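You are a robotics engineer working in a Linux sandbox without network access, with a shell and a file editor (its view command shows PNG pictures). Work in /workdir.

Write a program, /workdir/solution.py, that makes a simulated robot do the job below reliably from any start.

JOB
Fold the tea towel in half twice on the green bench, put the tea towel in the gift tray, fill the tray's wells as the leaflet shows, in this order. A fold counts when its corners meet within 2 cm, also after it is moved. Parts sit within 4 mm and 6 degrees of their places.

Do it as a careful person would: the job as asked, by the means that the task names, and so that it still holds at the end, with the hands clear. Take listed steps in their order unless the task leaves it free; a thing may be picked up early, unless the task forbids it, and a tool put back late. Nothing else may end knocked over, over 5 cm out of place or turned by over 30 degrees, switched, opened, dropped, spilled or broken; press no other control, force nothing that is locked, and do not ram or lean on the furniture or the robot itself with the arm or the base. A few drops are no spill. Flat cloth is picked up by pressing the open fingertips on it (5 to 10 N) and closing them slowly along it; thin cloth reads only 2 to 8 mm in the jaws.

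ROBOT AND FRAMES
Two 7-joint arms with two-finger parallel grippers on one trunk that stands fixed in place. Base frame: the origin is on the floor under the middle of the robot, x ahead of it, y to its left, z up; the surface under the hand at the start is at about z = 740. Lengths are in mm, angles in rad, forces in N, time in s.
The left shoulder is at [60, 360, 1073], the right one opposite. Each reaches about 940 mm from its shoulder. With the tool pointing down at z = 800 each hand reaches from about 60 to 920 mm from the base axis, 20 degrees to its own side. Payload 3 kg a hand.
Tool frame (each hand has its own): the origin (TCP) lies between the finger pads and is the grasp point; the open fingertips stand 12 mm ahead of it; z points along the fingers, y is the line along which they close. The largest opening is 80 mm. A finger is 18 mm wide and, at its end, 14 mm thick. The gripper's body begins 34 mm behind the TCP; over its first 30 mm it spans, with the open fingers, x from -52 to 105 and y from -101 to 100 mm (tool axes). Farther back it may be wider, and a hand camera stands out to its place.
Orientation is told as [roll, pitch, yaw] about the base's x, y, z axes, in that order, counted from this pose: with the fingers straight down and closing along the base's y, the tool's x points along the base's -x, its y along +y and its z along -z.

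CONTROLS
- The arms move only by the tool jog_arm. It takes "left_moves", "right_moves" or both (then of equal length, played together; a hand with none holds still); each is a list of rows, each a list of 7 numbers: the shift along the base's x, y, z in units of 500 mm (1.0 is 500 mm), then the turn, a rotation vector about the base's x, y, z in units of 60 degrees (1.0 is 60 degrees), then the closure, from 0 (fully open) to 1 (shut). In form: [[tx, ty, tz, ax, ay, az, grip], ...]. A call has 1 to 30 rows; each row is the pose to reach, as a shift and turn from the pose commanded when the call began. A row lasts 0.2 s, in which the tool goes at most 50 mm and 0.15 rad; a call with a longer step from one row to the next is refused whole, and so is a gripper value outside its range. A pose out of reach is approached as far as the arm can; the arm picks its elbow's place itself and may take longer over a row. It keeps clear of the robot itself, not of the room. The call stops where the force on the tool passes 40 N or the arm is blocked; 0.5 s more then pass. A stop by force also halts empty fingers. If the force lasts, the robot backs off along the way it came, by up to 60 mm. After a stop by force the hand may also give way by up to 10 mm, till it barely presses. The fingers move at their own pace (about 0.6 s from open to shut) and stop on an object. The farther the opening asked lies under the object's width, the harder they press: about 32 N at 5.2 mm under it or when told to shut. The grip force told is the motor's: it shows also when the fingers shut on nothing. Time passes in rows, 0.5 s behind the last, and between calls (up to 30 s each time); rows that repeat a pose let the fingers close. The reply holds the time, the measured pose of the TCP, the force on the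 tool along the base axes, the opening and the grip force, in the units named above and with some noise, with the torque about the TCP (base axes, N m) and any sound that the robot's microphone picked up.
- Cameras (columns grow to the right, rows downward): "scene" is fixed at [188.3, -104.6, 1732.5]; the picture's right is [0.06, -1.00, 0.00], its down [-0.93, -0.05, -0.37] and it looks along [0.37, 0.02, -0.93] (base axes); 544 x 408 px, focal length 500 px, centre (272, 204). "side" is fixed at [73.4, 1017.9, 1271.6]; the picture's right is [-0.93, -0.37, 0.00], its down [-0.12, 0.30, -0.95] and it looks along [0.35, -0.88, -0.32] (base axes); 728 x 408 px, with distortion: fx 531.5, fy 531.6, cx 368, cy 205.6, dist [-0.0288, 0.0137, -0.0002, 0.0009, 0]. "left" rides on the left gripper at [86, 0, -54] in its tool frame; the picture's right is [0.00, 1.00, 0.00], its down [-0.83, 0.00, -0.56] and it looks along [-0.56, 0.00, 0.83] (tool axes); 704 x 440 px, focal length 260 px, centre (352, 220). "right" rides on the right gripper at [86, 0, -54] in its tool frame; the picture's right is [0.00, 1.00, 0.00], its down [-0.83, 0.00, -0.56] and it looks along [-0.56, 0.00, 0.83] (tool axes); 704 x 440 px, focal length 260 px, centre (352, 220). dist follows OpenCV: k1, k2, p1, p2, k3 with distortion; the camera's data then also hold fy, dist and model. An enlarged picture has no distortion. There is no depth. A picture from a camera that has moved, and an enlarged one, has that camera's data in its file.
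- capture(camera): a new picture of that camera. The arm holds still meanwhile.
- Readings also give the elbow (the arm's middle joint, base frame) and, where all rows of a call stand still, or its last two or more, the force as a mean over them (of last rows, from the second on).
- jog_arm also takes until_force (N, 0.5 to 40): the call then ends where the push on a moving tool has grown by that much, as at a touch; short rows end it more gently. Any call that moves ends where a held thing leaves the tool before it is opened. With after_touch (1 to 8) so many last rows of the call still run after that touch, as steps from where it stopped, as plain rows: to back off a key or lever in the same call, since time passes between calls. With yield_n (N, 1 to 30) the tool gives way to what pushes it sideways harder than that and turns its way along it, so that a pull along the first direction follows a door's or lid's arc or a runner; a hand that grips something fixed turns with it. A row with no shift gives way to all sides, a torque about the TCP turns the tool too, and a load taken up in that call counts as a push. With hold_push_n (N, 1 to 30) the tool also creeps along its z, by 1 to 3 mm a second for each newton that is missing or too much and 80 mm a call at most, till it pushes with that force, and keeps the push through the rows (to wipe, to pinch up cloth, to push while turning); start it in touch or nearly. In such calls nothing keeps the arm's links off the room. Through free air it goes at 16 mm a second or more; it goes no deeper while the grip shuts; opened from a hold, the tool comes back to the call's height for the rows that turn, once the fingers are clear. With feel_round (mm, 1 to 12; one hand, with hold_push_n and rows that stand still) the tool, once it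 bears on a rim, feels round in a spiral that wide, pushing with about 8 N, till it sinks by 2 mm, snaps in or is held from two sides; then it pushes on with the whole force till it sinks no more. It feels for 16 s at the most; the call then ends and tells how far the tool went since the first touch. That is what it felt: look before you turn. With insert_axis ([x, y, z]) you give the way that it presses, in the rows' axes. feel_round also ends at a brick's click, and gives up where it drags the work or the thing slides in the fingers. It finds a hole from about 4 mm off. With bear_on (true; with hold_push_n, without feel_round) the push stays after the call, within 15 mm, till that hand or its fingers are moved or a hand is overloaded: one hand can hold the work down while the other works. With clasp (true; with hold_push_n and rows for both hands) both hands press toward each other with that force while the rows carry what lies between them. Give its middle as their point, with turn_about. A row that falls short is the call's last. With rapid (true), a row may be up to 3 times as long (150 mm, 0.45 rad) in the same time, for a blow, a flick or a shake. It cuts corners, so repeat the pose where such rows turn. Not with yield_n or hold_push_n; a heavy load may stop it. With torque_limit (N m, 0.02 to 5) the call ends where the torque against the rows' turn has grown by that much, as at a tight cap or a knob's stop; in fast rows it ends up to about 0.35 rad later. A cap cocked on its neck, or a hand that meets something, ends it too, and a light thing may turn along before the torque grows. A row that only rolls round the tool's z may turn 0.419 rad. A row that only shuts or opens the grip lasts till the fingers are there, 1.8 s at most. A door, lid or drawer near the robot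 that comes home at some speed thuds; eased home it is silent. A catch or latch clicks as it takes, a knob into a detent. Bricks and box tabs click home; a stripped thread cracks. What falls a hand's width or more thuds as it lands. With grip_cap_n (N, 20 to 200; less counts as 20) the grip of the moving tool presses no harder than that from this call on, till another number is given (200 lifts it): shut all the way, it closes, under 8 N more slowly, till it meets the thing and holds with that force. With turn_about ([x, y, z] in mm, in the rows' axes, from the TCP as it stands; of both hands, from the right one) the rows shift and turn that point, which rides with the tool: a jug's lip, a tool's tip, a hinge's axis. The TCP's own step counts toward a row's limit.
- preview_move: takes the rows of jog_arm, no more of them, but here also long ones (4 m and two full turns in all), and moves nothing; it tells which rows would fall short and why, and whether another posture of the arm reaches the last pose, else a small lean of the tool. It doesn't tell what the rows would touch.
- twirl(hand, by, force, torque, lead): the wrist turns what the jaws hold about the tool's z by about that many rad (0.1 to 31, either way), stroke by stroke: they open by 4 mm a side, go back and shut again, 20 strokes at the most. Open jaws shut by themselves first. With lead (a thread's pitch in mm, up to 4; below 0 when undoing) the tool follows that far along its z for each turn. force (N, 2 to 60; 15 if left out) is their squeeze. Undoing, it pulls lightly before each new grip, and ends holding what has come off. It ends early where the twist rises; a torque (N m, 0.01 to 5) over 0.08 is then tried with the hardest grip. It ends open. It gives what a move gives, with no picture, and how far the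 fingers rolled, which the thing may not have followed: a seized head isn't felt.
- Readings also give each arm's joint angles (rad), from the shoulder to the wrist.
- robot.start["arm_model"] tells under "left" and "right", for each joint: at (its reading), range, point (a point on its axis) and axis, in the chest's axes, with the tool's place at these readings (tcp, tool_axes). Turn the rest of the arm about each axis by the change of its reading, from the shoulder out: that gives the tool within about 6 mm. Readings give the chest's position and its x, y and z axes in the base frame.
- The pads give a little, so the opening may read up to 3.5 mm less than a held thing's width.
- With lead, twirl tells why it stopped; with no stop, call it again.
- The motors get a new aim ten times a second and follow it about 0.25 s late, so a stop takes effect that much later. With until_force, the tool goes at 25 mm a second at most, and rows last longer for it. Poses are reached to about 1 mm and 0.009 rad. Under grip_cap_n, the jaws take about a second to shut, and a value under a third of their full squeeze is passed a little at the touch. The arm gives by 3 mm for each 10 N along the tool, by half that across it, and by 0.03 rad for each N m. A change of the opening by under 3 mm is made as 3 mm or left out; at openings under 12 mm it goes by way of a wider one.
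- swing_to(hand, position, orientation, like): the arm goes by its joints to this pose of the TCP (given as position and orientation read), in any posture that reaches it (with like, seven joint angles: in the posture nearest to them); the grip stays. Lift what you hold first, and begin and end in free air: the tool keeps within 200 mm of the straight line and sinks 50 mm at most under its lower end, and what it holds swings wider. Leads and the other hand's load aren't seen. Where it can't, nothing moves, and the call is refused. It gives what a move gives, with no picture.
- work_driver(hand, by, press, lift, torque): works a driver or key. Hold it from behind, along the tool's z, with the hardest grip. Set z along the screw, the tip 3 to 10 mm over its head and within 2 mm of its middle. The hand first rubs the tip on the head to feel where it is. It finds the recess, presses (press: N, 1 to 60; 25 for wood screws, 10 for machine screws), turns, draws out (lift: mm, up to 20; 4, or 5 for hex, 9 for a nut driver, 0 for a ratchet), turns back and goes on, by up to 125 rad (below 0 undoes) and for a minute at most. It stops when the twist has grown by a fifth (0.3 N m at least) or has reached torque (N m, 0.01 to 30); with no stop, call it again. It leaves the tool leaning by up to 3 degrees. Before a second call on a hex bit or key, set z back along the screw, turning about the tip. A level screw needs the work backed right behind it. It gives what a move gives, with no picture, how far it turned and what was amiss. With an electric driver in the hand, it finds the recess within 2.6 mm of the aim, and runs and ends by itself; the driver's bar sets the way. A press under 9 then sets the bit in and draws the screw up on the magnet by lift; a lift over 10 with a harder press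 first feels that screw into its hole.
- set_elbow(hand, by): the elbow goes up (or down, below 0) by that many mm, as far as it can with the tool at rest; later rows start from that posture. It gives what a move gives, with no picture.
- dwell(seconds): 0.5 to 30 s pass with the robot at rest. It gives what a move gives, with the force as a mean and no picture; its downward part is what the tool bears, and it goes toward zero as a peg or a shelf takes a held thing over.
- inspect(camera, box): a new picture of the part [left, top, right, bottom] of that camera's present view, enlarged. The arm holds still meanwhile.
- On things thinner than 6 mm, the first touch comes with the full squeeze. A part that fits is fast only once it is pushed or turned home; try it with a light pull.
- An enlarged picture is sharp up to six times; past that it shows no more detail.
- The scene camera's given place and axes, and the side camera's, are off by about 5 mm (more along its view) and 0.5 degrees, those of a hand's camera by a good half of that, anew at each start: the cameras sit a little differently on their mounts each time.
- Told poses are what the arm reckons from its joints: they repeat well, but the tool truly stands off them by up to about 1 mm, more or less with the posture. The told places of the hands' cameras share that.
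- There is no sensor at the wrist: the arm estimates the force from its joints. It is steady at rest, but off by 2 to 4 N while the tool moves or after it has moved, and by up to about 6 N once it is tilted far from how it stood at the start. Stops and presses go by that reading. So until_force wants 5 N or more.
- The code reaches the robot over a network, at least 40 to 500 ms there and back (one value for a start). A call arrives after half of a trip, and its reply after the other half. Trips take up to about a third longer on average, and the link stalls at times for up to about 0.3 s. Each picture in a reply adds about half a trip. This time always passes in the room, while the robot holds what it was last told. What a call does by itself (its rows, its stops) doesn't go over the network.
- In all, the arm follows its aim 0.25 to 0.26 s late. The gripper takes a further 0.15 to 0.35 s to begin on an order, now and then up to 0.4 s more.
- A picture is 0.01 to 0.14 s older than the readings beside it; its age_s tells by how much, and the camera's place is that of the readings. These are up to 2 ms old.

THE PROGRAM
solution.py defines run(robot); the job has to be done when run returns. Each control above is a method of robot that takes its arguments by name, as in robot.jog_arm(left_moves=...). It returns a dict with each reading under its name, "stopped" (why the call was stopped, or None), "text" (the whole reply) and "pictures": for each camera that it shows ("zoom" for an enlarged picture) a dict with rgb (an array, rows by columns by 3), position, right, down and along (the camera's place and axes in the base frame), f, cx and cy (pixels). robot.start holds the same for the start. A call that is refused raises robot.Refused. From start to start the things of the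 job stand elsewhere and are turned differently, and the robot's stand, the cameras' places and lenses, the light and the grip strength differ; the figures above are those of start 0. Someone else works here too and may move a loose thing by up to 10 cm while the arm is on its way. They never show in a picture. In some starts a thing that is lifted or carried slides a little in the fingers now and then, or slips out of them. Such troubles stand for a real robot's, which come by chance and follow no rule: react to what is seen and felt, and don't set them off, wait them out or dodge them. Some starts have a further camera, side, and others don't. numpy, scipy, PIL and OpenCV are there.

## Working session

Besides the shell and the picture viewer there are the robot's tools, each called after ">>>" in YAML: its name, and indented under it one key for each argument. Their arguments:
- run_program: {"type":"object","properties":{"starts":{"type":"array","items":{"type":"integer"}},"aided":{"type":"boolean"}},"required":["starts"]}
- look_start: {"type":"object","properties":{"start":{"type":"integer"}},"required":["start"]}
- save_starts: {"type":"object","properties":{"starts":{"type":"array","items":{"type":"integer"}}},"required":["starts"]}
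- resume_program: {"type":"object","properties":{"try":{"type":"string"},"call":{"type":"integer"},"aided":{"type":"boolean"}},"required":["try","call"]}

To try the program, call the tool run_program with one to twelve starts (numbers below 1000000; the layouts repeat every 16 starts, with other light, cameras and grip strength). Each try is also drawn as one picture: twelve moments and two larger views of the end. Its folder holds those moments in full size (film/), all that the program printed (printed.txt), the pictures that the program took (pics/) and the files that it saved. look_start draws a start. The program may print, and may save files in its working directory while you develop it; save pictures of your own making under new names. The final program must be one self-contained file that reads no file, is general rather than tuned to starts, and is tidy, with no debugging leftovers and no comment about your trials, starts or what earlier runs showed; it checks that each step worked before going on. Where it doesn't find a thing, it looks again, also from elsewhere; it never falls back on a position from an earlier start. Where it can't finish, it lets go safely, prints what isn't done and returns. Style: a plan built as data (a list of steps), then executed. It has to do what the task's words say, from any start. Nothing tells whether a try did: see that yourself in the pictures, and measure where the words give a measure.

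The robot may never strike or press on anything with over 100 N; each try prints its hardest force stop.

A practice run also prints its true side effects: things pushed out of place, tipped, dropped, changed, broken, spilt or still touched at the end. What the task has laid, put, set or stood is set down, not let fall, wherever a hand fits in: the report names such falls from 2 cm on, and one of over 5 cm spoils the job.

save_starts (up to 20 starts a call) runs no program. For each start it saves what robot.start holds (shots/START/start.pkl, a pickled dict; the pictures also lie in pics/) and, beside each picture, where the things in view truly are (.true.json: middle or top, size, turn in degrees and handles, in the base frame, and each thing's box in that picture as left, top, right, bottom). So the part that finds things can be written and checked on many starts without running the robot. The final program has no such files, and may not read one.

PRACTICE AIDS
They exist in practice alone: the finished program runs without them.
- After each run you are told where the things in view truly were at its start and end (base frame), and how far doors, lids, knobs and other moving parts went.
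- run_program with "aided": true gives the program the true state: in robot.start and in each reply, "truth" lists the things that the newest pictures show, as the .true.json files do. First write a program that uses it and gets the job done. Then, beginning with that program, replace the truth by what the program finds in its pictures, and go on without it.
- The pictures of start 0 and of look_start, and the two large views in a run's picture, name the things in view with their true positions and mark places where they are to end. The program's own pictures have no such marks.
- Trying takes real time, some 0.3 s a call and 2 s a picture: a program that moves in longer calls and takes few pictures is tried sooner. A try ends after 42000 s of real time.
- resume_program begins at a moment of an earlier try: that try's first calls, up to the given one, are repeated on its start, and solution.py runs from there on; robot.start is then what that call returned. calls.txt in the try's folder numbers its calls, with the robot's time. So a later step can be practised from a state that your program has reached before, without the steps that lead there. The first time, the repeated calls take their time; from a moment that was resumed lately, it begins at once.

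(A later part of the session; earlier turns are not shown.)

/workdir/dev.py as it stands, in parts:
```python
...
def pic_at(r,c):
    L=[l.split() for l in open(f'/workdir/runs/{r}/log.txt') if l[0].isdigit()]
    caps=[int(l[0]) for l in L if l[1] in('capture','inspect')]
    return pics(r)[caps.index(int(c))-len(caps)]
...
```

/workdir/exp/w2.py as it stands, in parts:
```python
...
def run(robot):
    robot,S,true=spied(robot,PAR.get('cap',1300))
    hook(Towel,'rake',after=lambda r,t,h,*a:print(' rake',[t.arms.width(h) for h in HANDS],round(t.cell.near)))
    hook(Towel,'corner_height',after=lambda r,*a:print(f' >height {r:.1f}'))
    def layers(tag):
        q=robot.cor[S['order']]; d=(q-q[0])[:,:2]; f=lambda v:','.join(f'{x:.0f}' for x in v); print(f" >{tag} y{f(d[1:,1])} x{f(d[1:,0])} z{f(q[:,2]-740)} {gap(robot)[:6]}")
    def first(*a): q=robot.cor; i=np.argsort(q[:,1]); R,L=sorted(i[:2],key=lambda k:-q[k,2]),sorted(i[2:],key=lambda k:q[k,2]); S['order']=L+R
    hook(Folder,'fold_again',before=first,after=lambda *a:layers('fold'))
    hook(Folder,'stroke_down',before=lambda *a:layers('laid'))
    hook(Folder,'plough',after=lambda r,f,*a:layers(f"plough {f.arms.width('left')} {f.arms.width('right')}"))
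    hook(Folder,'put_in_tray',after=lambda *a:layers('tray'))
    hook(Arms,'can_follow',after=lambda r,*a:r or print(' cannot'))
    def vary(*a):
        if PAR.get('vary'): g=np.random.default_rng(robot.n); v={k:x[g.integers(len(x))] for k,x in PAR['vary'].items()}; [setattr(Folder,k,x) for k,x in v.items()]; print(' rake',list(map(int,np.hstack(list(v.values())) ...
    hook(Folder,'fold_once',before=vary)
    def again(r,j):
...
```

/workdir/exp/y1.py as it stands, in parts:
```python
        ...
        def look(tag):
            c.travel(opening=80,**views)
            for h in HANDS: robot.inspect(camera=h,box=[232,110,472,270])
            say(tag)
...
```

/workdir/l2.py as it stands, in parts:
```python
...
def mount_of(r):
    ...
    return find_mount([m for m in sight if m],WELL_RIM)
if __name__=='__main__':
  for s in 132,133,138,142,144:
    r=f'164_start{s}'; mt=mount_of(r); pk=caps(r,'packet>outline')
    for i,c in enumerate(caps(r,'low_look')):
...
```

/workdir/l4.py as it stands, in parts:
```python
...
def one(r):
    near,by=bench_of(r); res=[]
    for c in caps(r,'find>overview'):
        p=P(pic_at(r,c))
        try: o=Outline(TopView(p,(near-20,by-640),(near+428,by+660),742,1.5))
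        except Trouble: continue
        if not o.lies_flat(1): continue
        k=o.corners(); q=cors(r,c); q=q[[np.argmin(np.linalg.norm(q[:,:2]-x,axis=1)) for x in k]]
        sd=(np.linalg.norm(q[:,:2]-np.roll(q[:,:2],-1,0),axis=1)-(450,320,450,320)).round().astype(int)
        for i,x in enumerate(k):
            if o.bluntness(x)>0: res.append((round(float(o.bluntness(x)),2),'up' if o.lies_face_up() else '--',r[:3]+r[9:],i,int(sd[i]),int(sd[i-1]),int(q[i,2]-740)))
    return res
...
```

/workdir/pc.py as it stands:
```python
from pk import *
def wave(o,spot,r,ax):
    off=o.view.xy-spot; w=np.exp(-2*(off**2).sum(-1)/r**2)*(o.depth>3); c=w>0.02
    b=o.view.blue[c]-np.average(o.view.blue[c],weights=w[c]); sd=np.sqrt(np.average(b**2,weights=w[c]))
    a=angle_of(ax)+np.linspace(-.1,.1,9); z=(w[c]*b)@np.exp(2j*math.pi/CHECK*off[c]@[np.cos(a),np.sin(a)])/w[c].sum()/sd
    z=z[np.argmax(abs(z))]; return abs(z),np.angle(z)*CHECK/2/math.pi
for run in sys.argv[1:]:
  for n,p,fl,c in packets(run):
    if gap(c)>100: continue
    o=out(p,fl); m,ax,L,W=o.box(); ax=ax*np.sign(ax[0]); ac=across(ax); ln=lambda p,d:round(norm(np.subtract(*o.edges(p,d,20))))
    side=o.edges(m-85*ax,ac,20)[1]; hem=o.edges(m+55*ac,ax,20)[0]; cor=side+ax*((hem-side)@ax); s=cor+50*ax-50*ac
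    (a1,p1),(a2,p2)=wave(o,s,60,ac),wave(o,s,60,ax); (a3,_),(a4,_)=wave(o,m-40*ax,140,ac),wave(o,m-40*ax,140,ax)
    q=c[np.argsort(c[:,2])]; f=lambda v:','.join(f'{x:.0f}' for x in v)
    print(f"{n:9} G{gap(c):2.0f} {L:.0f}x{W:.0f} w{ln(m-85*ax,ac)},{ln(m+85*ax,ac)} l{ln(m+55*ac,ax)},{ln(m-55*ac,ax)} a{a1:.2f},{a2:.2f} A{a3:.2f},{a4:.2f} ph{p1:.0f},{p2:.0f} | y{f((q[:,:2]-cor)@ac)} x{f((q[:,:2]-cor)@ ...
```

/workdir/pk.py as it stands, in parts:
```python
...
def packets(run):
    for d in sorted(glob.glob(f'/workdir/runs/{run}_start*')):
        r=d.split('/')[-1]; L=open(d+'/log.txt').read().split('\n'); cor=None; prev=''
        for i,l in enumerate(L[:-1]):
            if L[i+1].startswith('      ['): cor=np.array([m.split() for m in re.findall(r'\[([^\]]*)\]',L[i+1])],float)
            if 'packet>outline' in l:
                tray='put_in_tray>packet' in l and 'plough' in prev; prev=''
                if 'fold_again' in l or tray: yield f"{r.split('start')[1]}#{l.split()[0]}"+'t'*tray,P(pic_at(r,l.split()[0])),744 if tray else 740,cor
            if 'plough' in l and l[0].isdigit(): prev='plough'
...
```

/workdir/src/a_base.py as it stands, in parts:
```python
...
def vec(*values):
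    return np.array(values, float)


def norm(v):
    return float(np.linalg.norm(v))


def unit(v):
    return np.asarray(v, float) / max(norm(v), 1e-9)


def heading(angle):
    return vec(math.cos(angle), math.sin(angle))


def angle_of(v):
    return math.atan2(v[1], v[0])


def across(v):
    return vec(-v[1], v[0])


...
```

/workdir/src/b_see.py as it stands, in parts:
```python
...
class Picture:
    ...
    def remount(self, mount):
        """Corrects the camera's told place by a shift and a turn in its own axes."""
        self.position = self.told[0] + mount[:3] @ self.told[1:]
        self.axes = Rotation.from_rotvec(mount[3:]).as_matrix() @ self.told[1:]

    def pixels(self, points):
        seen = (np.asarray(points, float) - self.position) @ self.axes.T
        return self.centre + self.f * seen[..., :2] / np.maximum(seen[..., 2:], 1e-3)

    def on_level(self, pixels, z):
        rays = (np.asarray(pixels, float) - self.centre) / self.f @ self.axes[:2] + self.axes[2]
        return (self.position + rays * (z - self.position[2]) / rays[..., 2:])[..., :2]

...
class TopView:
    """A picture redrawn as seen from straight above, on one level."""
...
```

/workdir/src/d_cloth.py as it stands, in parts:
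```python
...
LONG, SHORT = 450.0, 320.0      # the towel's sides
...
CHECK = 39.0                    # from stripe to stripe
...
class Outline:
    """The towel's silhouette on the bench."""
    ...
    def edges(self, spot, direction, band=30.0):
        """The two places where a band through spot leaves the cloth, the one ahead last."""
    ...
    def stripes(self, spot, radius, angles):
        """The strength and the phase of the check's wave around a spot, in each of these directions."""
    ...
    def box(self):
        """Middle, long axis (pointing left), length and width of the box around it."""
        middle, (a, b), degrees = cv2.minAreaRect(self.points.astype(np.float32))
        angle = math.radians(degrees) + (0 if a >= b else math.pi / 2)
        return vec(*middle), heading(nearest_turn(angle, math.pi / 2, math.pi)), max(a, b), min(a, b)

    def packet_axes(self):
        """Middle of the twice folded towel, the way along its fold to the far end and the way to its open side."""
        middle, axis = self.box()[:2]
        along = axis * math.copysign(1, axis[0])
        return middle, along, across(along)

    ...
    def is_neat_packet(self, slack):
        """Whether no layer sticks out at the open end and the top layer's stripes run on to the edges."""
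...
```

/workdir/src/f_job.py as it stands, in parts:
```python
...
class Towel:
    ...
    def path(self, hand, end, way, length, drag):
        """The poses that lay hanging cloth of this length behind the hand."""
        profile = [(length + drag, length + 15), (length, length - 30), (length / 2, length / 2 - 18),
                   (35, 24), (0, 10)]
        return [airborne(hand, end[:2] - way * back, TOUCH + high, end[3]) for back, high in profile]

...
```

```bash
cd /workdir && for d in runs/166_start*; do echo $d | cut -d/ -f2; grep -E "^## .*( >|rake|Could| first | second | tray )" $d/log.txt | cut -c4-130; done; python pc.py 166; python pk.py 166
```

```text
166_start117
#216 474s first 329x229  GAPS 3 11 [0,2,2] [3,-2,10] 
#222 493s  rake [2.9, 4.6] 376
#226 502s  >laid y-1,-1,-10 x2,-2,6 z1,7,18,18 GAP 21
#234 520s  >fold y-2,3,-5 x2,-3,3 z1,3,10,11 GAP 12
#234 520s second 238x168 w167,165 l227,234 GAP 12 [[0,1,1],[2,-1,3],[-4,4,10],[2,-4,11]] 
#234 520s  >neat True
#236 523s  >height 8.8
#275 600s  >plough 7.3 10.6 y-1,3,-11 x1,-3,0 z1,4,11,12 GAP 16
#281 617s  >tray y1,3,-10 x1,-1,0 z5,9,15,11 GAP 14
#281 617s tray 235x173 w171,167 l230,224 GAP 14 [[0,2,5],[1,2,9],[0,-8,11],[-1,4,15]] [-11.  -1.]
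#281 617s  >neat True
#283 620s  >height 9.6
#285 624s  >end y1,3,-10 x1,-1,0 z5,9,15,11 GAP 14
166_start121
#43 99s Could not stand the parts clear of the folding place: the right hand stayed 77 mm short: stopped in row 19 (right hand)
166_start133
#216 560s first 328x228  GAPS 2 7 [0,0,2] [-3,-2,6] 
#221 580s  rake [3.0, 3.4] 380
#225 590s  >laid y-6,16,-5 x-8,-2,-3 z1,5,17,28 GAP 28
#233 610s  >fold y-6,29,4 x-7,-3,-6 z1,4,14,3 GAP 37
#233 610s second 235x186 w183,176 l223,231 GAP 37 [[4,-7,1],[-2,-3,3],[-3,-13,4],[1,22,14]] 
#233 610s  >neat False
#235 614s  >height 10.7
#277 733s  >plough 4.2 4.9 y-6,28,2 x-7,2,-2 z1,3,12,4 GAP 36
#284 754s  >tray y-6,32,16 x-5,9,5 z5,10,18,5 GAP 41
#284 754s tray 243x186 w184,166 l231,223 GAP 41 [[3,6,5],[-2,-10,5],[-7,-16,10],[7,22,18]] [ 2. -5.]
#284 754s  >neat False
#286 758s  >height 11.7
#288 763s  >end y-6,32,16 x-5,9,5 z5,10,18,5 GAP 41
166_start139
166_start152
#95 195s Could not stand the parts clear of the folding place: the hand met something at the tea tin.
166_start153
166_start154
166_start157
#297 716s first 331x231  GAPS 7 15 [3,1,15] [4,-2,6] 
#303 736s  rake [3.0, 3.0] 332
#307 744s  >laid y-3,2,-2 x5,12,1 z1,3,2,15 GAP 17
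#315 763s  >fold y-2,2,3 x4,10,-3 z1,4,1,9 GAP 15
#315 763s second 242x171 w168,171 l230,237 GAP 15 [[-3,-1,1],[7,1,1],[1,-3,4],[-6,2,9]] 
#315 763s  >neat True
#317 766s  >height 8.9
#348 834s  >plough 4.1 7.0 y-2,2,-1 x4,2,-4 z1,4,1,9 GAP 10
#356 861s  >tray y0,2,0 x2,-1,-4 z5,7,6,11 GAP 7 
#356 861s tray 239x171 w162,162 l233,225 GAP 7 [[1,0,5],[0,2,6],[3,0,7],[-3,0,11]] [-0. -8.]
#356 861s  >neat True
#358 864s  >height 9.9
#360 868s  >end y0,2,0 x2,-1,-4 z5,7,6,11 GAP 7 
166_start161
#231 522s first 333x231  GAPS 4 5 [0,5,1] [0,2,3] 
#237 540s  rake [3.1, 4.8] 332
#241 548s  >laid y1,2,-7 x0,2,7 z2,4,19,19 GAP 20
#249 566s  >fold y2,9,-1 x0,2,5 z2,4,11,13 GAP 13
#249 566s second 244x171 w169,166 l227,238 GAP 13 [[-2,-2,2],[-2,0,4],[0,6,11],[3,-4,13]] 
#249 566s  >neat True
#251 569s  >height 12.1
#290 649s  >plough 4.5 6.2 y1,1,-5 x0,0,3 z3,4,9,10 GAP 9 
#296 664s  >tray y1,3,-3 x-1,1,1 z7,9,14,14 GAP 8 
#296 664s tray 234x173 w166,155 l229,225 GAP 8 [[0,0,7],[-1,1,9],[1,3,14],[1,-3,14]] [ 5. -8.]
#296 664s  >neat True
#298 667s  >height 12.4
#300 671s  >end y1,3,-3 x-1,1,1 z7,9,14,14 GAP 8 
166_start162
#236 560s first 334x233  GAPS 2 9 [2,1,9] [0,0,2] 
#241 577s  rake [3.1, 11.7] 428
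#245 587s  >laid y0,-5,-206 x1,-8,115 z1,3,2,7 GAPS 2
#253 605s  >fold y1,-6,-199 x0,-8,118 z1,3,2,6 GAPS 2
#253 605s second 236x216 w166,161 l230,205 GAPS 2 10 [126,-193,4] [0,1,2] 
#253 605s Could not fold the towel in half again: after the second fold the towel measures 236 by 216 mm.
#257 615s second 234x213 a28 k2.5 N440 F218 R90 L319 z[1,0,5,2] 
166_start163
#294 677s first 334x232  GAPS 3 13 [3,2,12] [0,2,2] 
#299 695s  rake [3.1, 3.1] 424
#303 703s  >laid y0,6,-18 x0,-3,-2 z1,3,3,23 GAP 31
#311 721s  >fold y0,6,-7 x0,-3,-4 z1,3,3,12 GAP 16
#311 721s second 245x171 w167,167 l232,239 GAP 16 [[2,0,1],[2,0,3],[-1,6,3],[-2,-7,12]] 
#311 721s  >neat False
#313 724s  >height 10.0
#357 820s  >plough 3.8 6.6 y0,-5,-24 x-1,-8,-17 z2,3,4,8 GAP 30
#364 839s  >tray y-1,-4,-21 x-1,-6,-13 z6,7,8,12 GAP 25
#364 839s tray 244x171 w164,155 l240,219 GAP 25 [[5,6,6],[4,6,7],[-1,2,8],[-8,-14,12]] [10. -3.]
#364 839s  >neat True
#366 842s  >height 7.9
#368 846s  >end y-1,-4,-21 x-1,-6,-13 z6,7,8,12 GAP 25
166_start167
#287 778s first 333x230  GAPS 5 9 [0,1,5] [-1,2,9] 
#292 798s  rake [3.0, 12.2] 284
#296 808s  >laid y2,-9,-188 x-1,-13,122 z1,9,9,1 GAPS 8
#304 828s  >fold y2,-6,-164 x-2,-5,144 z1,7,7,1 GAPS 7
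#304 828s second 235x196 w162,165 l227,229 GAPS 7 9 [-149,158,6] [-2,2,6] 
#304 828s Could not fold the towel in half again: after the second fold the towel measures 235 by 196 mm.
#308 839s second 236x192 a27 k2.3 N441 F232 R103 L317 z[6,6,0,0] 
117#234   G11 234x164 w163,161 l222,230 a0.38,0.38 A0.33,0.37 ph-10,-15 | y-4,-4,0,-8 x2,4,0,5 z10
117#281t  G14 232x171 w169,163 l226,220 a0.35,0.37 A0.34,0.36 ph-14,-13 | y-7,-6,-17,-4 x2,3,1,1 z10
133#233   G37 233x182 w181,173 l220,228 a0.27,0.36 A0.30,0.35 ph-19,-16 | y-35,-31,-41,-6 x5,-1,-2,2 z13
133#284t  G41 238x174 w170,164 l223,220 a0.28,0.36 A0.30,0.35 ph-15,-14 | y-26,-42,-48,-10 x-0,-5,-10,4 z13
157#315   G16 245x173 w169,172 l233,240 a0.38,0.38 A0.35,0.35 ph-9,-13 | y-20,-19,-21,-16 x7,17,11,5 z9
157#356t  G 7 242x170 w164,164 l236,227 a0.35,0.37 A0.33,0.35 ph-4,-12 | y-15,-13,-15,-15 x7,6,9,3 z6
161#249   G13 245x171 w169,166 l227,239 a0.38,0.38 A0.34,0.36 ph1,14 | y-13,-11,-5,-15 x-2,-2,0,3 z12
161#296t  G 8 234x167 w162,156 l230,224 a0.37,0.36 A0.33,0.36 ph4,15 | y-12,-11,-9,-15 x-0,-1,1,1 z7
163#311   G16 246x171 w167,167 l232,239 a0.38,0.38 A0.34,0.36 ph1,13 | y-5,-4,2,-11 x11,11,9,6 z12
163#364t  G25 245x172 w164,154 l240,219 a0.31,0.33 A0.30,0.32 ph-1,15 | y-4,-5,-8,-25 x14,13,8,1 z6
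```

View /workdir/v/a.png

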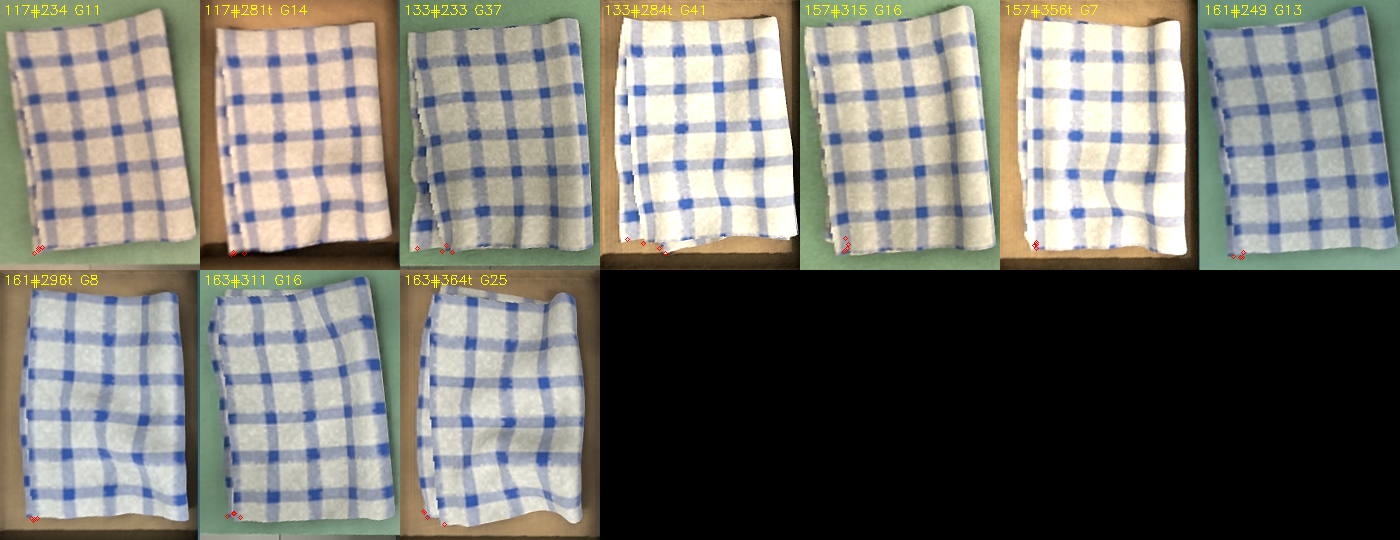

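```bash
cd /workdir && cat > rz.py <<'E'
import glob,re,sys
R=[]
for run in sys.argv[1:]:
  for f in sorted(glob.glob(f'runs/{run}_start*/log.txt')):
    cur=None; last=''
    for l in open(f):
        if not l.startswith('##'): continue
        if 'FLAT' in l: last=' '.join(l.split()[3:4]+l.split()[6:7]+l.split()[-2:-1])
        m=re.search(r's first (\d+)x(\d+)  GAPS \d+ \d+ \[([^\]]*)\]',l)
        if m: cur=dict(r=f.split('/')[1].replace('start','')+l.split()[1],d=list(map(int,m[3].split(','))),flat=last,rake=[],fold='',tray=''); R.append(cur)
        m=re.search(r'rake \[([\d.]+), ([\d.]+)\] \d+',l)
        if m and cur: cur['rake'].append(float(m[2]))
        m=re.search(r'>(fold|tray) .* (GAP.*)',l)
        if m and cur: cur[m[1]]=m[2].replace('GAP','').strip()
for r in sorted(R,key=lambda r:r['d'][2]):
    if r['rake']: print(r['r'],r['d'],r['rake'],r['fold'],r['tray'],r['flat'])
E
python rz.py 162 163 164 165 166; for r in 162 163 164 165; do grep -h "BITES = \|spots = self.along_side" $(ls -d runs/${r}_start* | head -1)/solution.py; tail -1 $(ls -d runs/${r}_start* | head -1)/solution.py; done
```

```text
162_120#286 [0, -5, 1] [2.5, 3.2] 31 26 lay_afresh k2.1 z[11,0,1,0]
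162_123#236 [-2, -1, 1] [4.2] 18 19 lay_afresh k2.1 z[7,0,0,4]
162_126#448 [1, -7, 1] [2.5, 3.2] 23 26 lay_afresh k2.2 z[1,0,0,0]
163_128#218 [2, -3, 1] [3.4] 26  lay_afresh k2.0 z[0,0,11,5]
163_139#233 [0, 3, 1] [5.1] 16 10 lay_afresh k2.2 z[0,0,0,5]
163_140#236 [-1, 1, 1] [4.4] 15  lay_afresh k2.2 z[2,0,0,2]
163_142#275 [-4, 13, 1] [1.9, 2.9] 22  lay_afresh k2.2 z[0,0,0,4]
165_152#499 [-1, 3, 1] [3.6]   smooth k2.2 z[14,0,0,9]
165_157#418 [-1, 7, 1] [11.5]   lay_afresh k2.2 z[0,0,0,3]
166_161#231 [0, 5, 1] [4.8] 13 8 lay_afresh k2.0 z[0,0,0,4]
162_115#294 [1, -1, 2] [2.7, 3.0] 19 17 lay_afresh k2.1 z[0,2,6,0]
162_119#237 [0, 0, 2] [2.8, 3.4] 36 40 lay_afresh k2.2 z[3,1,0,0]
162_122#423 [1, -9, 2] [2.3, 3.5] 25 28 lay_afresh k2.1 z[7,0,6,16]
162_126#238 [0, 3, 2] [6.4] 17 16 lay_afresh k2.1 z[0,0,0,6]
163_127#410 [1, 3, 2] [6.7] 16 26 lay_afresh k2.1 z[0,3,0,0]
163_130#481 [-1, 7, 2] [4.0] 19  lay_afresh k2.1 z[5,0,0,5]
163_131#454 [1, 4, 2] [4.2] 16 22 lay_afresh k2.2 z[0,0,9,4]
163_132#198 [0, -1, 2] [2.9] S 3  lay_afresh k2.0 z[0,1,0,4]
163_132#585 [2, 3, 2] [4.5] 15  lay_afresh k2.1 z[4,0,0,0]
163_135#238 [0, 1, 2] [5.3] 17 19 lay_afresh k2.1 z[2,0,0,4]
163_135#540 [-2, 2, 2] [8.3] 10 12 lay_afresh k2.2 z[6,1,0,2]
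163_138#256 [0, 3, 2] [4.9] 16 15 lay_afresh k2.2 z[0,0,0,1]
163_142#461 [0, 2, 2] [3.8] 18  lay_afresh k2.1 z[6,0,0,3]
165_153#238 [1, 4, 2] [5.4] 15  lay_afresh k2.0 z[0,0,4,2]
165_153#444 [3, 4, 2] [12.2]   lay_afresh k2.1 z[0,0,9,1]
165_154#279 [-1, 2, 2] [4.8] 15 16 lay_afresh k2.1 z[4,0,5,7]
165_156#491 [0, 2, 2] [5.4] 14 11 lay_afresh k2.1 z[9,6,2,0]
165_157#227 [0, 0, 2] [3.3]   smooth k2.1 z[0,3,0,0]
165_158#336 [-1, 1, 2] [5.1] 10 6 lay_afresh k2.1 z[8,0,0,0]
165_159#495 [1, 3, 2] [5.3] 20  lay_afresh k2.2 z[0,0,0,2]
165_161#214 [0, 1, 2] [4.5] 12 12 lay_afresh k2.0 z[0,0,0,5]
165_162#277 [0, 1, 2] [5.8] 17 20 lay_afresh k2.1 z[0,0,0,0]
165_164#471 [3, 3, 2] [2.3]   lay_afresh k2.1 z[5,0,1,0]
165_167#277 [0, 0, 2] [5.0] 22 23 lay_afresh k2.1 z[9,0,0,0]
166_117#216 [0, 2, 2] [4.6] 12 14 lay_afresh k2.2 z[0,0,0,6]
166_133#216 [0, 0, 2] [3.4] 37 41 lay_afresh k2.0 z[0,0,3,2]
162_117#424 [0, 4, 3] [5.3] 15 16 smooth k2.2 z[3,0,0,3]
162_121#242 [0, 3, 3] [10.3] 16 13 lay_afresh k2.1 z[0,4,0,1]
162_125#369 [-1, -5, 3] [2.4, 3.6] 18 32 lay_afresh k2.0 z[17,4,4,0]
163_137#403 [1, 7, 3] [3.1] 22 24 lay_afresh k2.0 z[4,0,2,2]
165_152#231 [-1, 2, 3] [3.9] 15  lay_afresh k2.1 z[4,0,0,4]
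162_118#288 [1, -9, 4] [2.6, 4.0] 25 30 lay_afresh k2.1 z[1,4,0,0]
162_122#211 [0, -4, 4] [2.7, 2.7, 4.3] 20 27 lay_afresh k2.0 z[1,3,4,3]
162_124#307 [1, 3, 4] [5.1] 21  smooth k2.2 z[10,0,0,4]
163_142#579 [3, 6, 4] [4.3] 14 17 lay_afresh k2.1 z[4,0,0,0]
166_167#287 [0, 1, 5] [12.2] S 7  lay_afresh k2.0 z[6,2,6,4]
162_117#210 [1, 1, 6] [5.1] 20 17 lay_afresh k2.2 z[0,4,0,0]
165_163#263 [1, 2, 6] [8.4] 11 16 lay_afresh k2.0 z[2,4,0,2]
163_133#207 [0, 2, 7] [11.8] 34 16 lay_afresh k2.1 z[0,4,0,3]
163_139#437 [1, 5, 7] [11.5] S 4  lay_afresh k2.1 z[4,6,0,0]
162_124#566 [3, 8, 9] [10.0] 67  smooth k2.1 z[10,8,0,1]
166_162#236 [2, 1, 9] [11.7] S 2  lay_afresh k2.1 z[0,9,0,0]
166_163#294 [3, 2, 12] [3.1] 16 25 lay_afresh k2.3 z[1,7,0,2]
163_128#416 [4, 12, 15] [8.4] 21  lay_afresh k2.0 z[0,0,11,5]
166_157#297 [3, 1, 15] [3.0] 15 7 lay_afresh k2.0 z[0,14,2,2]
    BITES = vec(48, 35)     # how much of the side the near and the far hand rake up
            spots = self.along_side(outline, across(inwards), (bites - 8) / 2, (20, 22))
PAR=dict(cap=1300,again=850,vary=dict(BITES=[vec(44,35),vec(47,35),vec(51,35)],STROKE=[62,80]))
    BITES = vec(42, 33)     # how much of the side the near and the far hand rake up
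            spots = self.along_side(outline, across(inwards), (bites - 8) / 2, (20, 22))
PAR=dict(cap=1450,again=800,vary=dict(BITES=[vec(39,32),vec(43,35)]))
    BITES = vec(42, 35)     # how much of the side the near and the far hand rake up
            spots = self.along_side(outline, across(inwards), (bites - 8) / 2, (20, 22))
    except Exception: print('CRASH',traceback.format_exc()[-600:])
    BITES = vec(42, 35)     # how much of the side the near and the far hand rake up
        spots = self.along_side(outline, across(inwards), (self.BITES - 8) / 2, (20, 22))
PAR=dict(cap=1350,hard=1560)
```

```bash
cd /workdir && cat > ds.py <<'E'
"""packets with ordered true corners"""
from dev import *
import pickle
def build(runs):
  D=[]
  for run in runs:
    for d in sorted(glob.glob(f'/workdir/runs/{run}_start*')):
        if not os.path.exists(d+'/log.txt'): continue
        r=d.split('/')[-1]; L=open(d+'/log.txt').read().split('\n'); cor=None; prev=''; order=None; flat=None
        for i,l in enumerate(L[:-1]):
            if L[i+1].startswith('      ['): cor=np.array([m.split() for m in re.findall(r'\[([^\]]*)\]',L[i+1])],float)
            if not l[0].isdigit(): continue
            if 'capture' in l and 'find>overview' in l:
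                flat=(pic_at(r,l.split()[0]),cor); j=np.argsort(cor[:,0]); n=j[:2][np.argsort(cor[j[:2],1])]; f=j[2:][np.argsort(cor[j[2:],1])]; fo=[*n,*f]
            if 'capture' in l and 'fold_once>overview' in l:
                q=cor; j=np.argsort(q[:,1]); order=sorted(j[2:],key=lambda k:q[k,2])+sorted(j[:2],key=lambda k:-q[k,2]); half=(pic_at(r,l.split()[0]),cor[order])
            if 'packet>outline' in l and order is not None:
                tray='put_in_tray>packet' in l and 'plough' in prev; prev=''
                if ('fold_again' in l or tray) and gap(cor)<100: D.append(dict(n=f"{r.replace('start','')}#{l.split()[0]}"+'t'*tray,f=pic_at(r,l.split()[0]),floor=744 if tray else 740,c=cor[order],flat=flat,half=half,which=[fo.index(k) for k in order] if flat else None,low=[]))
            if 'capture' in l and ('corner_height' in l or l.endswith('check')) and D and D[-1]['n'].startswith(r.replace('start','')) and int(l.split()[0])-int(D[-1]['n'].split('#')[1].strip('t'))<14: D[-1]['low'].append(pic_at(r,l.split()[0]))
            if 'plough' in l: prev='plough'
  return D
def gap(c): return np.linalg.norm(c[:,None]-c[None],axis=-1).max()
def out(p,floor,m=None):
    if m is None: m=p.on_level(p.centre+(0,45),floor)
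    return Outline(TopView(p,m-230,m+230,floor+4,1.0))
if __name__=='__main__':
    D=build(['159','160','162','163','164','165','166']); pickle.dump(D,open('v/D.pkl','wb')); print(len(D),Counter(str(d['which']) for d in D),sum(bool(d['low']) for d in D))
else: D=pickle.load(open('/workdir/v/D.pkl','rb'))
E
python ds.py; cat l2.py | head -40
```

```text
108 Counter({'[2, 3, 1, 0]': 106, '[3, 2, 1, 0]': 2}) 24
from pk import *
def cors(r,c):
    cor=None
    L=open(f'runs/{r}/log.txt').read().split('\n')
    for i,l in enumerate(L[:-1]):
        if L[i+1].startswith('      ['): cor=np.array([m.split() for m in re.findall(r'\[([^\]]*)\]',L[i+1])],float)
        if l.startswith(f'{c} '): return cor
def mount_of(r):
    near,by=bench_of(r); pics=[P(pic_at(r,c)) for c in surveys(r)[0]]
    tray=Tray(pics,vec(near+4,by-632),vec(near+700,by+632)); sight=[[] for _ in range(4)]
    for c in caps(r,'calibrate')[:4]:
        p=P(pic_at(r,c))
        for m,w,rad in zip(sight,tray.wells,WELL_RADII):
            s=find_circle(p,w,WELL_RIM,rad,within=20)
            if s is not None: m.append((p,p.pixels([*s,WELL_RIM])))
    return find_mount([m for m in sight if m],WELL_RIM)
if __name__=='__main__':
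  for s in 132,133,138,142,144:
    r=f'164_start{s}'; mt=mount_of(r); pk=caps(r,'packet>outline')
    for i,c in enumerate(caps(r,'low_look')):
        fl=744 if i==2 else 740; q=cors(r,c)
        a,b=P(pic_at(r,max(k for k in pk if k<c))),P(pic_at(r,c)); a.remount(mt); b.remount(mt)
        o=out(a,fl); m,ax=o.box()[:2]; ax=ax*np.sign(ax[0]); ac=across(ax)
        lo=Outline(TopView(b,m-230,m+230,fl+4,1.0)); res=[]
        for back in 85,95:
          spot=m-back*ax; pts=[]
          for p,u in (a,o),(b,lo):
            e=u.edges(spot,ac,10)[1]; pts.append(((e-spot)@ac,(e-p.position[:2])@ac/(p.position[2]-fl-4)))
          res.append(round(4+(pts[1][0]-pts[0][0])/(pts[1][1]-pts[0][1]),1)); res.append(round(pts[1][0]-pts[0][0]))
        print(s,i,res,'true z',np.sort(q[:,2]-fl),'y',((q[np.argsort(q[:,2]),:2]-spot)@ac).round(),np.round(pts,2).tolist())
```

```bash
cd /workdir && cat > d2.py <<'E'
from ds import *
from l2 import mount_of
M={}
for d in D:
    r=d['n'].split('#')[0].replace('_','_start')
    if r not in M:
        try: M[r]=mount_of(r)
        except Exception as e: M[r]=None; print(r,e)
    d['mount']=M[r]
    if M[r] is None: continue
    p=P(d['flat'][0]); p.remount(M[r]); c=d['flat'][1]; m=c.mean(0)[:2]
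    o=Outline(TopView(p,m-(200,270),m+(200,270),742,1.5)); mid,ax=o.box()[:2]
    ph=np.angle(o.stripes(mid,LONG,angle_of(ax)+vec(0,math.pi/2)))*CHECK/2/math.pi; d['ph']=ph
    nr=c[np.argmin(c[:,0]+c[:,1]),:2]; fw=-across(ax); s=nr+60*ax+60*fw
    d['first']=(np.angle(o.stripes(s,70,vec(angle_of(ax),angle_of(fw))))*CHECK/2/math.pi+60)%CHECK
D[:]=[d for d in D if d['mount'] is not None]
pickle.dump(D,open('v/D.pkl','wb'))
for sg in (1,-1),(-1,1),(1,1),(-1,-1):
    E=[d for d in D if tuple(np.sign(d['ph']))==sg]
    if E: print(sg,len(E),np.mean([d['ph'] for d in E],0).round(1),np.std([d['ph'] for d in E],0).round(1),np.median([d['first'] for d in E],0).round(1),np.std([d['first'] for d in E],0).round(1),Counter(d['n'][:3] for d in E))
E
time python d2.py
```

```text
(1, -1) 60 [ 4.7 -4.4] [1.  0.7] [35.4 10.1] [1.2 1.2] Counter({'163': 17, '162': 12, '165': 11, '164': 10, '166': 6, '159': 4})
(-1, 1) 31 [-7.2  7.2] [0.8 0.8] [23.8 37.6] [1.5 9.2] Counter({'159': 10, '163': 8, '165': 6, '166': 4, '162': 3})
(1, 1) 12 [5.6 6.5] [0.6 0.6] [34.6 34. ] [2.5 2.7] Counter({'162': 10, '159': 2})
(-1, -1) 5 [-6.1 -5.7] [0.6 0.3] [21.7 10.5] [2.  0.4] Counter({'162': 3, '159': 2})
real	0m39.773s
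user	0m46.585s
sys	0m3.299s
```

```bash
cd /workdir && cat > d3.py <<'E'
from ds import *
def prep(d):
    p=P(d['f']); p.remount(d['mount']); d['p']=p; d['o']=out(p,d['floor']); return d
for d in D: prep(d)
def frame(o):
    m,al,ou=o.packet_axes(); side=o.edges(m-85*al,ou,20)[1]; hem=o.edges(m+55*ou,al,20)[0]
    return side+al*((hem-side)@al),al,ou
def wave(o,spot,r,ax,depth):
    off=o.view.xy-spot; w=np.exp(-2*(off**2).sum(-1)/r**2)*(o.depth>depth); c=w>0.02
    b=o.view.blue[c]-np.average(o.view.blue[c],weights=w[c]); sd=np.sqrt(np.average(b**2,weights=w[c]))
    a=angle_of(ax)+np.linspace(-.2,.2,17); z=(w[c]*b)@np.exp(2j*math.pi/CHECK*off[c]@[np.cos(a),np.sin(a)])/w[c].sum()/sd
    i=np.argmax(abs(z)); return abs(z[i]),np.angle(z[i])*CHECK/2/math.pi,heading(a[i])
def top(d,sx=45,sy=55,r=55,depth=4):
    o=d['o']; cor,al,ou=frame(o); s=cor+sx*al-sy*ou; first=(d['ph']*(1,-1)+(225.7,161.5+0))%CHECK; res=[]
    first=vec(35.4 if d['ph'][0]>0 else 23.5,10.1 if d['ph'][1]<0 else 37)
    for ax,f,lo in zip((al,-ou),first,(-12,-10)):
        a,ph,u=wave(o,s,r,ax,depth); res.append((((s-cor)@u+ph-f)-lo)%CHECK+lo)
    return vec(*res)
def true(d):
    cor,al,ou=frame(d['o']); return np.c_[(d['c'][:,:2]-cor)@al,(d['c'][:,:2]-cor)@-ou,d['c'][:,2]-d['floor']]
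if __name__=='__main__':
    E=[d for d in D if gap(d['c'])<35 and d['n'][:3]>='162']
    T=np.array([true(d)[3] for d in E])
    for par in [(45,55,55,4),(40,50,45,4),(35,45,40,4),(30,40,35,4),(40,60,45,4),(40,50,45,10),(60,70,70,4)]:
        e=np.array([top(d,*par) for d in E])-T[:,:2]; A=np.array([d['ph'][1]<0 for d in E])
        print(par,'med',np.median(e[A],0).round(1),np.median(e[~A],0).round(1),'mad',(1.48*np.median(abs(e-np.median(e,0)),0)).round(1),'sd',e.std(0).round(1),'true sd',T.std(0).round(1),len(E))
E
time python d3.py
```

```text
(45, 55, 55, 4) med [-3.9 -3.4] [-3.5 -4.1] mad [2.5 2.1] sd [2.5 6.8] true sd [5.5 7.  3.6] 81
(40, 50, 45, 4) med [-4.2 -3.7] [-3.4 -4.9] mad [2.2 2.7] sd [4.7 6.8] true sd [5.5 7.  3.6] 81
(35, 45, 40, 4) med [-4.2 -4.3] [-3.4 -5.3] mad [2.8 2.3] sd [5.9 6.9] true sd [5.5 7.  3.6] 81
(30, 40, 35, 4) med [-4.1 -5.3] [-2.5 -6. ] mad [3.5 2.7] sd [6.2 5.6] true sd [5.5 7.  3.6] 81
(40, 60, 45, 4) med [-3.9 -3.3] [-4.  -4.6] mad [2.2 2.4] sd [2.  6.8] true sd [5.5 7.  3.6] 81
(40, 50, 45, 10) med [-3.5 -3.7] [-4.3 -4.6] mad [2.3 2.7] sd [4.6 6.8] true sd [5.5 7.  3.6] 81
(60, 70, 70, 4) med [-3.2 -3.3] [-2.8 -3.9] mad [1.6 2.2] sd [2.  5.3] true sd [5.5 7.  3.6] 81
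real	0m35.770s
user	0m52.659s
sys	0m4.857s
```

```bash
cd /workdir && cat > d4.py <<'E'
from d3 import *
def height(d):
    if not d['low']: return np.nan
    o=d['o']; m,al,ou=o.packet_axes(); spot=m-92*al; lv=d['floor']+4; b=P(d['low'][0]); b.remount(d['mount']); E,S=[],[]
    for u in o,out(b,d['floor'],m):
        E.append(u.edges(spot,ou,12)[1]@ou); S.append((E[-1]-u.view.eye[:2]@ou)/(u.view.eye[2]-lv))
    return 4+(E[1]-E[0])/(S[1]-S[0])
F=[]
for d in D:
    if d['n'][:3]<'162': continue
    o=d['o']; m,al,ou=o.packet_axes(); ln=lambda p,u:math.dist(*o.edges(p,u,20)); tray=d['floor']>740
    an=angle_of(al)+np.linspace(-.1,.1,9)
    F.append(dict(n=d['n'],G=gap(d['c']),T=true(d),t=top(d,55,65,65,4)+3.4,w=ln(m-85*al,ou),w0=ln(m,ou),l=ln(m+55*ou,al),h=height(d),neat=o.is_neat_packet(9 if tray else 0),A=[abs(o.stripes(m-40*al,140,an+k)).max() for k in (0,math.pi/2)]))
pickle.dump(F,open('v/F.pkl','wb'))
f=lambda v:','.join(f'{x:.0f}' for x in v)
for r in sorted(F,key=lambda r:(r['n'][-1]=='t',r['G'])):
    T=r['T']; print(f"{r['n']:13}G{r['G']:2.0f} {'ok' if r['neat'] else '--'} t{f(r['t'])} w{r['w']:.0f} l{r['l']:.0f} h{r['h']:.0f} A{r['A'][0]*100:.0f},{r['A'][1]*100:.0f}|x{f(T[:,0])} y{f(T[:,1])} z{f(T[2:,2]-T[0,2])}".replace('hnan ',''))
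E
time python d4.py
```

```text
164_138#236  G10 ok t7,12 w168 l230 A37,35|x7,6,4,7 y13,12,7,10 z2,10
163_135#557  G11 ok t6,13 w171 l226 A38,37|x5,4,6,8 y9,7,6,13 z8,10
166_117#234  G11 ok t7,14 w166 l227 h9 A37,34|x5,7,3,8 y8,9,4,13 z9,10
165_163#280  G11 ok t8,15 w170 l232 h15 A37,36|x9,9,4,5 y10,10,6,15 z9,9
165_158#354  G11 ok t8,12 w167 l230 h9 A37,36|x8,9,1,8 y11,10,3,9 z4,7
165_161#232  G12 ok t8,15 w168 l230 h8 A35,36|x10,10,7,4 y10,11,5,15 z2,6
166_161#249  G13 ok t7,14 w169 l227 h12 A37,34|x2,2,4,7 y14,12,6,16 z9,12
165_156#508  G14 ok t4,15 w168 l230 h9 A36,34|x10,11,3,3 y8,6,6,13 z2,10
163_142#596  G14 ok t7,7 w163 l226 A37,36|x2,3,4,5 y9,6,6,7 z3,14
165_153#255  G15 -- t4,12 w165 l233 A37,36|x12,13,1,4 y3,4,4,9 z8,10
165_152#248  G15 -- t5,12 w166 l233 A37,35|x14,14,1,6 y11,10,5,10 z4,6
163_140#254  G15 ok t4,10 w166 l230 A37,36|x9,8,3,5 y16,14,8,10 z11,11
162_117#442  G15 ok t8,11 w167 l230 A38,37|x10,11,4,7 y2,0,5,10 z4,13
165_154#296  G16 ok t5,16 w168 l229 h12 A38,35|x8,9,3,5 y17,15,10,17 z13,13
163_139#250  G16 ok t4,17 w171 l227 A36,35|x5,4,3,4 y6,7,9,17 z5,11
162_121#259  G16 ok t6,15 w166 l227 A37,37|x6,7,7,5 y4,1,6,13 z6,11
163_127#429  G16 ok t11,13 w169 l226 A34,33|x3,-1,5,9 y14,17,3,13 z5,7
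163_132#602  G16 -- t6,15 w174 l230 A37,37|x7,6,5,6 y12,9,15,17 z15,15
166_157#315  G16 ok t6,11 w168 l230 h9 A36,35|x8,11,18,5 y16,17,15,13 z0,9
164_132#216  G16 -- t8,15 w176 l227 A35,34|x1,2,6,10 y13,10,7,16 z5,13
163_138#274  G16 ok t13,9 w169 l226 A36,37|x1,2,3,13 y7,5,6,8 z3,11
163_131#471  G16 ok t5,15 w167 l226 A37,35|x5,4,6,5 y9,12,6,15 z16,13
166_163#311  G16 -- t6,13 w167 l232 h10 A36,34|x12,12,9,7 y7,6,-0,13 z2,12
165_162#295  G17 ok t5,18 w170 l232 h12 A36,34|x14,11,1,4 y13,14,6,17 z8,12
164_144#252  G17 ok t14,14 w169 l231 A36,35|x1,3,9,16 y16,18,7,13 z8,9
163_135#256  G17 ok t4,19 w171 l225 A37,35|x1,2,9,7 y12,14,9,17 z15,11
162_126#254  G17 ok t12,16 w170 l226 A36,35|x1,2,5,13 y10,9,6,16 z10,11
163_142#478  G18 -- t12,20 w174 l228 A38,36|x2,0,5,9 y8,9,8,19 z17,12
162_123#253  G18 ok t4,21 w170 l228 A37,34|x6,8,3,2 y6,9,8,22 z9,7
162_125#396  G18 ok t6,19 w164 l227 A37,34|x-1,-1,7,8 y3,7,-1,16 z2,7
162_115#321  G19 -- t12,31 w176 l230 A37,32|x5,3,12,11 y16,19,11,28 z14,6
163_130#498  G19 -- t16,5 w165 l233 A36,36|x2,3,17,12 y5,1,4,10 z11,14
162_122#250  G20 -- t15,24 w172 l232 A32,31|x3,3,7,16 y15,16,9,25 z9,10
162_117#228  G20 ok t2,22 w168 l224 A35,32|x4,7,1,3 y3,7,3,21 z7,9
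165_159#511  G20 -- t8,14 w171 l227 A36,35|x4,2,7,9 y18,21,9,15 z17,9
163_128#435  G21 -- t11,13 w172 l230 A38,36|x2,3,8,13 y7,6,7,15 z2,16
162_124#325  G21 ok t6,10 w165 l226 A39,38|x3,2,4,5 y2,2,5,13 z5,18
163_137#421  G22 ok t8,18 w170 l225 A36,34|x2,3,7,5 y9,6,15,21 z20,16
163_142#302  G22 -- t11,20 w167 l223 A33,27|x6,7,6,17 y7,-0,1,19 z5,5
165_167#295  G22 ok t4,16 w166 l228 h13 A38,38|x6,5,5,5 y2,3,3,16 z11,17
162_126#476  G23 -- t0,30 w173 l231 A37,34|x10,6,6,2 y11,17,14,30 z17,10
162_118#315  G25 -- t16,28 w178 l233 A36,30|x-2,10,9,11 y29,19,8,28 z7,4
162_122#451  G25 -- t5,29 w170 l220 A38,28|x3,5,10,7 y6,17,14,28 z18,13
163_128#236  G26 -- t2,21 w174 l226 A37,34|x4,1,11,6 y25,28,5,19 z11,3
162_120#313  G31 -- t5,-3 w178 l228 A38,30|x4,3,13,7 y13,17,14,40 z14,15
163_133#225  G34 ok t26,0 w169 l223 A34,34|x2,2,-1,25 y25,27,20,4 z4,9
162_119#264  G36 -- t-2,-1 w181 l223 A35,23|x-1,-1,9,2 y33,38,5,39 z11,8
166_133#233  G37 -- t-2,29 w184 l223 h11 A35,31|x6,-1,3,0 y37,42,8,32 z13,2
164_142#253  G45 -- t-1,4 w172 l223 A34,13|x2,0,10,14 y11,15,12,52 z13,14
164_133#224  G54 -- t-3,2 w188 l223 A37,24|x-1,-6,6,0 y41,56,4,39 z10,5
162_124#585  G67 -- t29,17 w171 l229 A30,33|x1,2,15,17 y9,4,13,68 z2,10
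165_158#392t G 6 ok t5,16 w159 l230 h10 A37,36|x6,3,4,6 y13,11,9,14 z4,6
166_157#356t G 7 ok t7,10 w164 l233 h9 A36,32|x8,10,7,4 y11,11,9,11 z1,6
166_161#296t G 8 ok t6,16 w162 l229 h12 A36,33|x3,2,4,4 y14,13,11,17 z7,7
163_139#291t G10 ok t-4,17 w144 l222 A34,24|x-4,-6,-3,-5 y18,18,16,26 z6,5
164_138#278t G11 ok t7,12 w162 l230 A37,36|x3,3,4,6 y17,14,10,14 z2,10
165_156#542t G11 ok t4,12 w152 l235 h9 A37,34|x11,11,7,3 y5,4,8,10 z1,6
165_161#270t G12 ok t7,18 w163 l236 h13 A33,31|x9,10,8,3 y14,11,12,20 z4,7
163_135#600t G12 ok t12,20 w161 l234 A35,31|x5,3,11,8 y12,9,9,20 z10,7
162_121#300t G13 -- t0,11 w143 l220 A34,16|x-12,-12,-2,-5 y16,13,10,11 z7,10
166_117#281t G14 ok t4,22 w168 l230 h10 A37,34|x5,6,5,5 y12,11,8,21 z10,6
163_138#321t G15 ok t12,18 w156 l232 A35,34|x2,2,12,13 y11,11,6,15 z5,10
165_154#335t G16 ok t6,20 w163 l232 h15 A36,31|x9,9,6,6 y13,14,14,17 z14,15
163_133#276t G16 ok t16,15 w159 l230 A30,26|x1,1,4,15 y16,13,8,17 z5,8
162_117#484t G16 ok t8,17 w147 l231 A35,32|x4,2,5,8 y6,7,12,16 z6,12
162_126#295t G16 ok t14,20 w163 l236 A34,32|x2,2,11,16 y16,13,8,20 z10,8
165_163#318t G16 ok t6,22 w160 l239 h15 A35,35|x12,11,8,5 y11,10,10,22 z8,10
162_117#278t G17 ok t0,23 w158 l228 A35,26|x4,6,3,3 y10,11,12,25 z12,7
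163_142#640t G17 ok t7,11 w155 l229 A37,36|x3,4,6,4 y10,8,12,9 z3,17
164_132#257t G17 ok t10,22 w169 l237 A32,30|x2,1,13,13 y15,15,8,25 z4,6
164_144#286t G17 ok t14,19 w160 l238 A33,26|x2,2,15,15 y16,14,9,20 z8,7
162_115#363t G18 ok t12,26 w172 l237 A35,32|x5,3,13,8 y13,15,16,28 z16,6
163_135#297t G19 ok t3,24 w163 l230 A37,35|x3,5,11,5 y13,11,13,21 z17,9
162_123#294t G19 ok t3,25 w159 l230 A35,29|x0,1,6,3 y11,12,9,26 z12,4
165_162#332t G20 -- t3,24 w172 l241 h13 A34,33|x19,16,6,4 y13,9,12,25 z10,5
163_131#511t G22 ok t11,21 w153 l233 A34,26|x2,2,14,10 y13,14,13,22 z18,11
165_167#335t G23 ok t6,19 w142 l231 h13 A36,28|x6,5,9,6 y5,5,9,21 z11,17
163_137#462t G24 ok t10,24 w156 l235 A33,28|x1,2,12,8 y17,12,18,24 z21,17
163_127#471t G25 -- t19,18 w161 l245 A32,31|x5,-1,18,19 y22,21,5,21 z6,6
166_163#364t G25 ok t3,20 w164 l240 h8 A32,31|x14,13,8,1 y6,7,10,27 z2,6
162_126#518t G26 ok t4,29 w164 l231 A33,30|x7,4,5,4 y5,8,18,28 z20,9
162_120#361t G26 ok t20,24 w164 l240 A30,29|x4,2,15,20 y15,18,17,29 z14,13
162_122#293t G27 -- t26,31 w174 l241 A28,27|x4,4,14,24 y16,16,9,30 z10,10
162_122#493t G28 ok t9,29 w168 l235 A33,30|x3,6,11,9 y6,16,11,30 z18,13
162_118#363t G30 -- t25,23 w161 l243 A33,32|x-1,8,20,17 y26,12,6,27 z6,3
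162_125#432t G32 ok t-0,-6 w160 l228 A36,32|x1,0,2,2 y5,25,19,36 z3,8
162_119#306t G40 ok t-5,2 w169 l230 A37,21|x1,-0,11,-3 y36,38,5,43 z9,11
166_133#284t G41 ok t-1,26 w169 l226 h11 A35,30|x-5,-10,4,0 y43,49,11,27 z13,0
164_133#265t G53 ok t-6,-1 w178 l225 A36,27|x-6,-9,4,-3 y58,60,10,42 z12,4
164_142#293t G68 -- t-8,9 w172 l218 A28,15|x-7,-9,4,-6 y38,41,5,72 z5,0
real	0m33.000s
user	0m46.204s
sys	0m5.045s
```

```bash
cd /workdir && cat > d5.py <<'E'
import ds
ds.D[:]=[d for d in ds.D if d['n'][:3]=='166']
from d3 import *
f=lambda v:','.join(f'{x:.0f}' for x in v); ims=[]
for d in D:
    o=d['o']; cor,al,ou=frame(o); T=true(d); lv=d['floor']+4
    print(d['n'],f"G{gap(d['c']):.0f} x{f(T[:,0])} y{f(T[:,1])} z{f(T[:,2])}")
    for k,fn in enumerate(d['low']):
        b=P(fn); b.remount(d['mount']); look=unit(b.axes[2][:2])
        if abs(look[0])>.3 and abs(look[1])>.3: continue
        u,v=(ou,al) if look[1]>.7 else (-al,-ou); lo=out(b,d['floor'],o.middle); H=[]
        for back in 10,16,22,28,40:
            E,S=[],[]
            try:
              for s in o,lo: E.append(s.edges(cor+back*v-60*u,u,6)[1]@u); S.append((E[-1]-s.view.eye[:2]@u)/(s.view.eye[2]-lv))
              H.append(4+(E[1]-E[0])/(S[1]-S[0]))
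            except Trouble: H.append(np.nan); S=[0,0]
        print('    ','across' if look[1]>.7 else 'along ',round(S[1],1),f(H),end='')
        if look[1]<.7 and S[1]<2.7:
            c=b.pixels([*cor,lv]).astype(int); ims.append(cv2.resize(np.ascontiguousarray(b.rgb[c[1]-25:c[1]+35,c[0]-65:c[0]+25]),(270,180),interpolation=cv2.INTER_CUBIC))
    print()
cv2.imwrite('v/a.png',np.vstack([np.hstack(ims[:5]),np.hstack(ims[5:10])])[...,::-1])
E
python d5.py
```

```text
166_117#234 G11 x5,7,3,8 y8,9,4,13 z1,4,10,11
     across 1.9 9,9,9,8,8     across 3.0 -6,-7,-5,-4,-3     along  2.3 17,18,18,18,17
166_117#281t G14 x5,6,5,5 y12,11,8,21 z1,5,11,7
     across 2.1 10,10,9,10,9     along  2.2 10,8,7,7,8
166_133#233 G37 x6,-1,3,0 y37,42,8,32 z1,4,14,3
     across 2.1 12,11,11,12,10     across 3.1 -1,-1,-1,-1,0     along  2.3 18,19,20,21,23
166_133#284t G41 x-5,-10,4,0 y43,49,11,27 z1,6,14,1
     across 2.1 12,11,10,11,9     along  2.2 12,10,5,5,8
166_157#315 G16 x8,11,18,5 y16,17,15,13 z1,5,1,10
     across 2.2 10,8,10,11,13     across 3.0 -10,-13,-15,-15,-14     along  2.5 21,21,21,21,20     along  3.1 -8,-8,-8,-8,-8
166_157#356t G7 x8,10,7,4 y11,11,9,11 z1,3,2,7
     across 2.2 7,8,9,11,12     along  2.4 6,9,11,12,13
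166_161#249 G13 x2,2,4,7 y14,12,6,16 z2,4,11,14
     across 2.1 12,12,12,13,13     across 3.1 -2,-2,-2,-2,-3     along  2.2 22,21,20,16,9
166_161#296t G8 x3,2,4,4 y14,13,11,17 z3,5,10,10
     across 2.2 12,12,12,12,13     along  2.3 9,12,11,10,10
166_163#311 G16 x12,12,9,7 y7,6,-0,13 z1,2,3,13
     across 2.0 9,10,10,11,10     across 3.1 -3,-4,-4,-4,-6     along  2.4 18,18,18,20,23
166_163#364t G25 x14,13,8,1 y6,7,10,27 z2,3,4,8
     across 2.2 7,7,7,8,10     along  2.4 7,8,6,11,10
```

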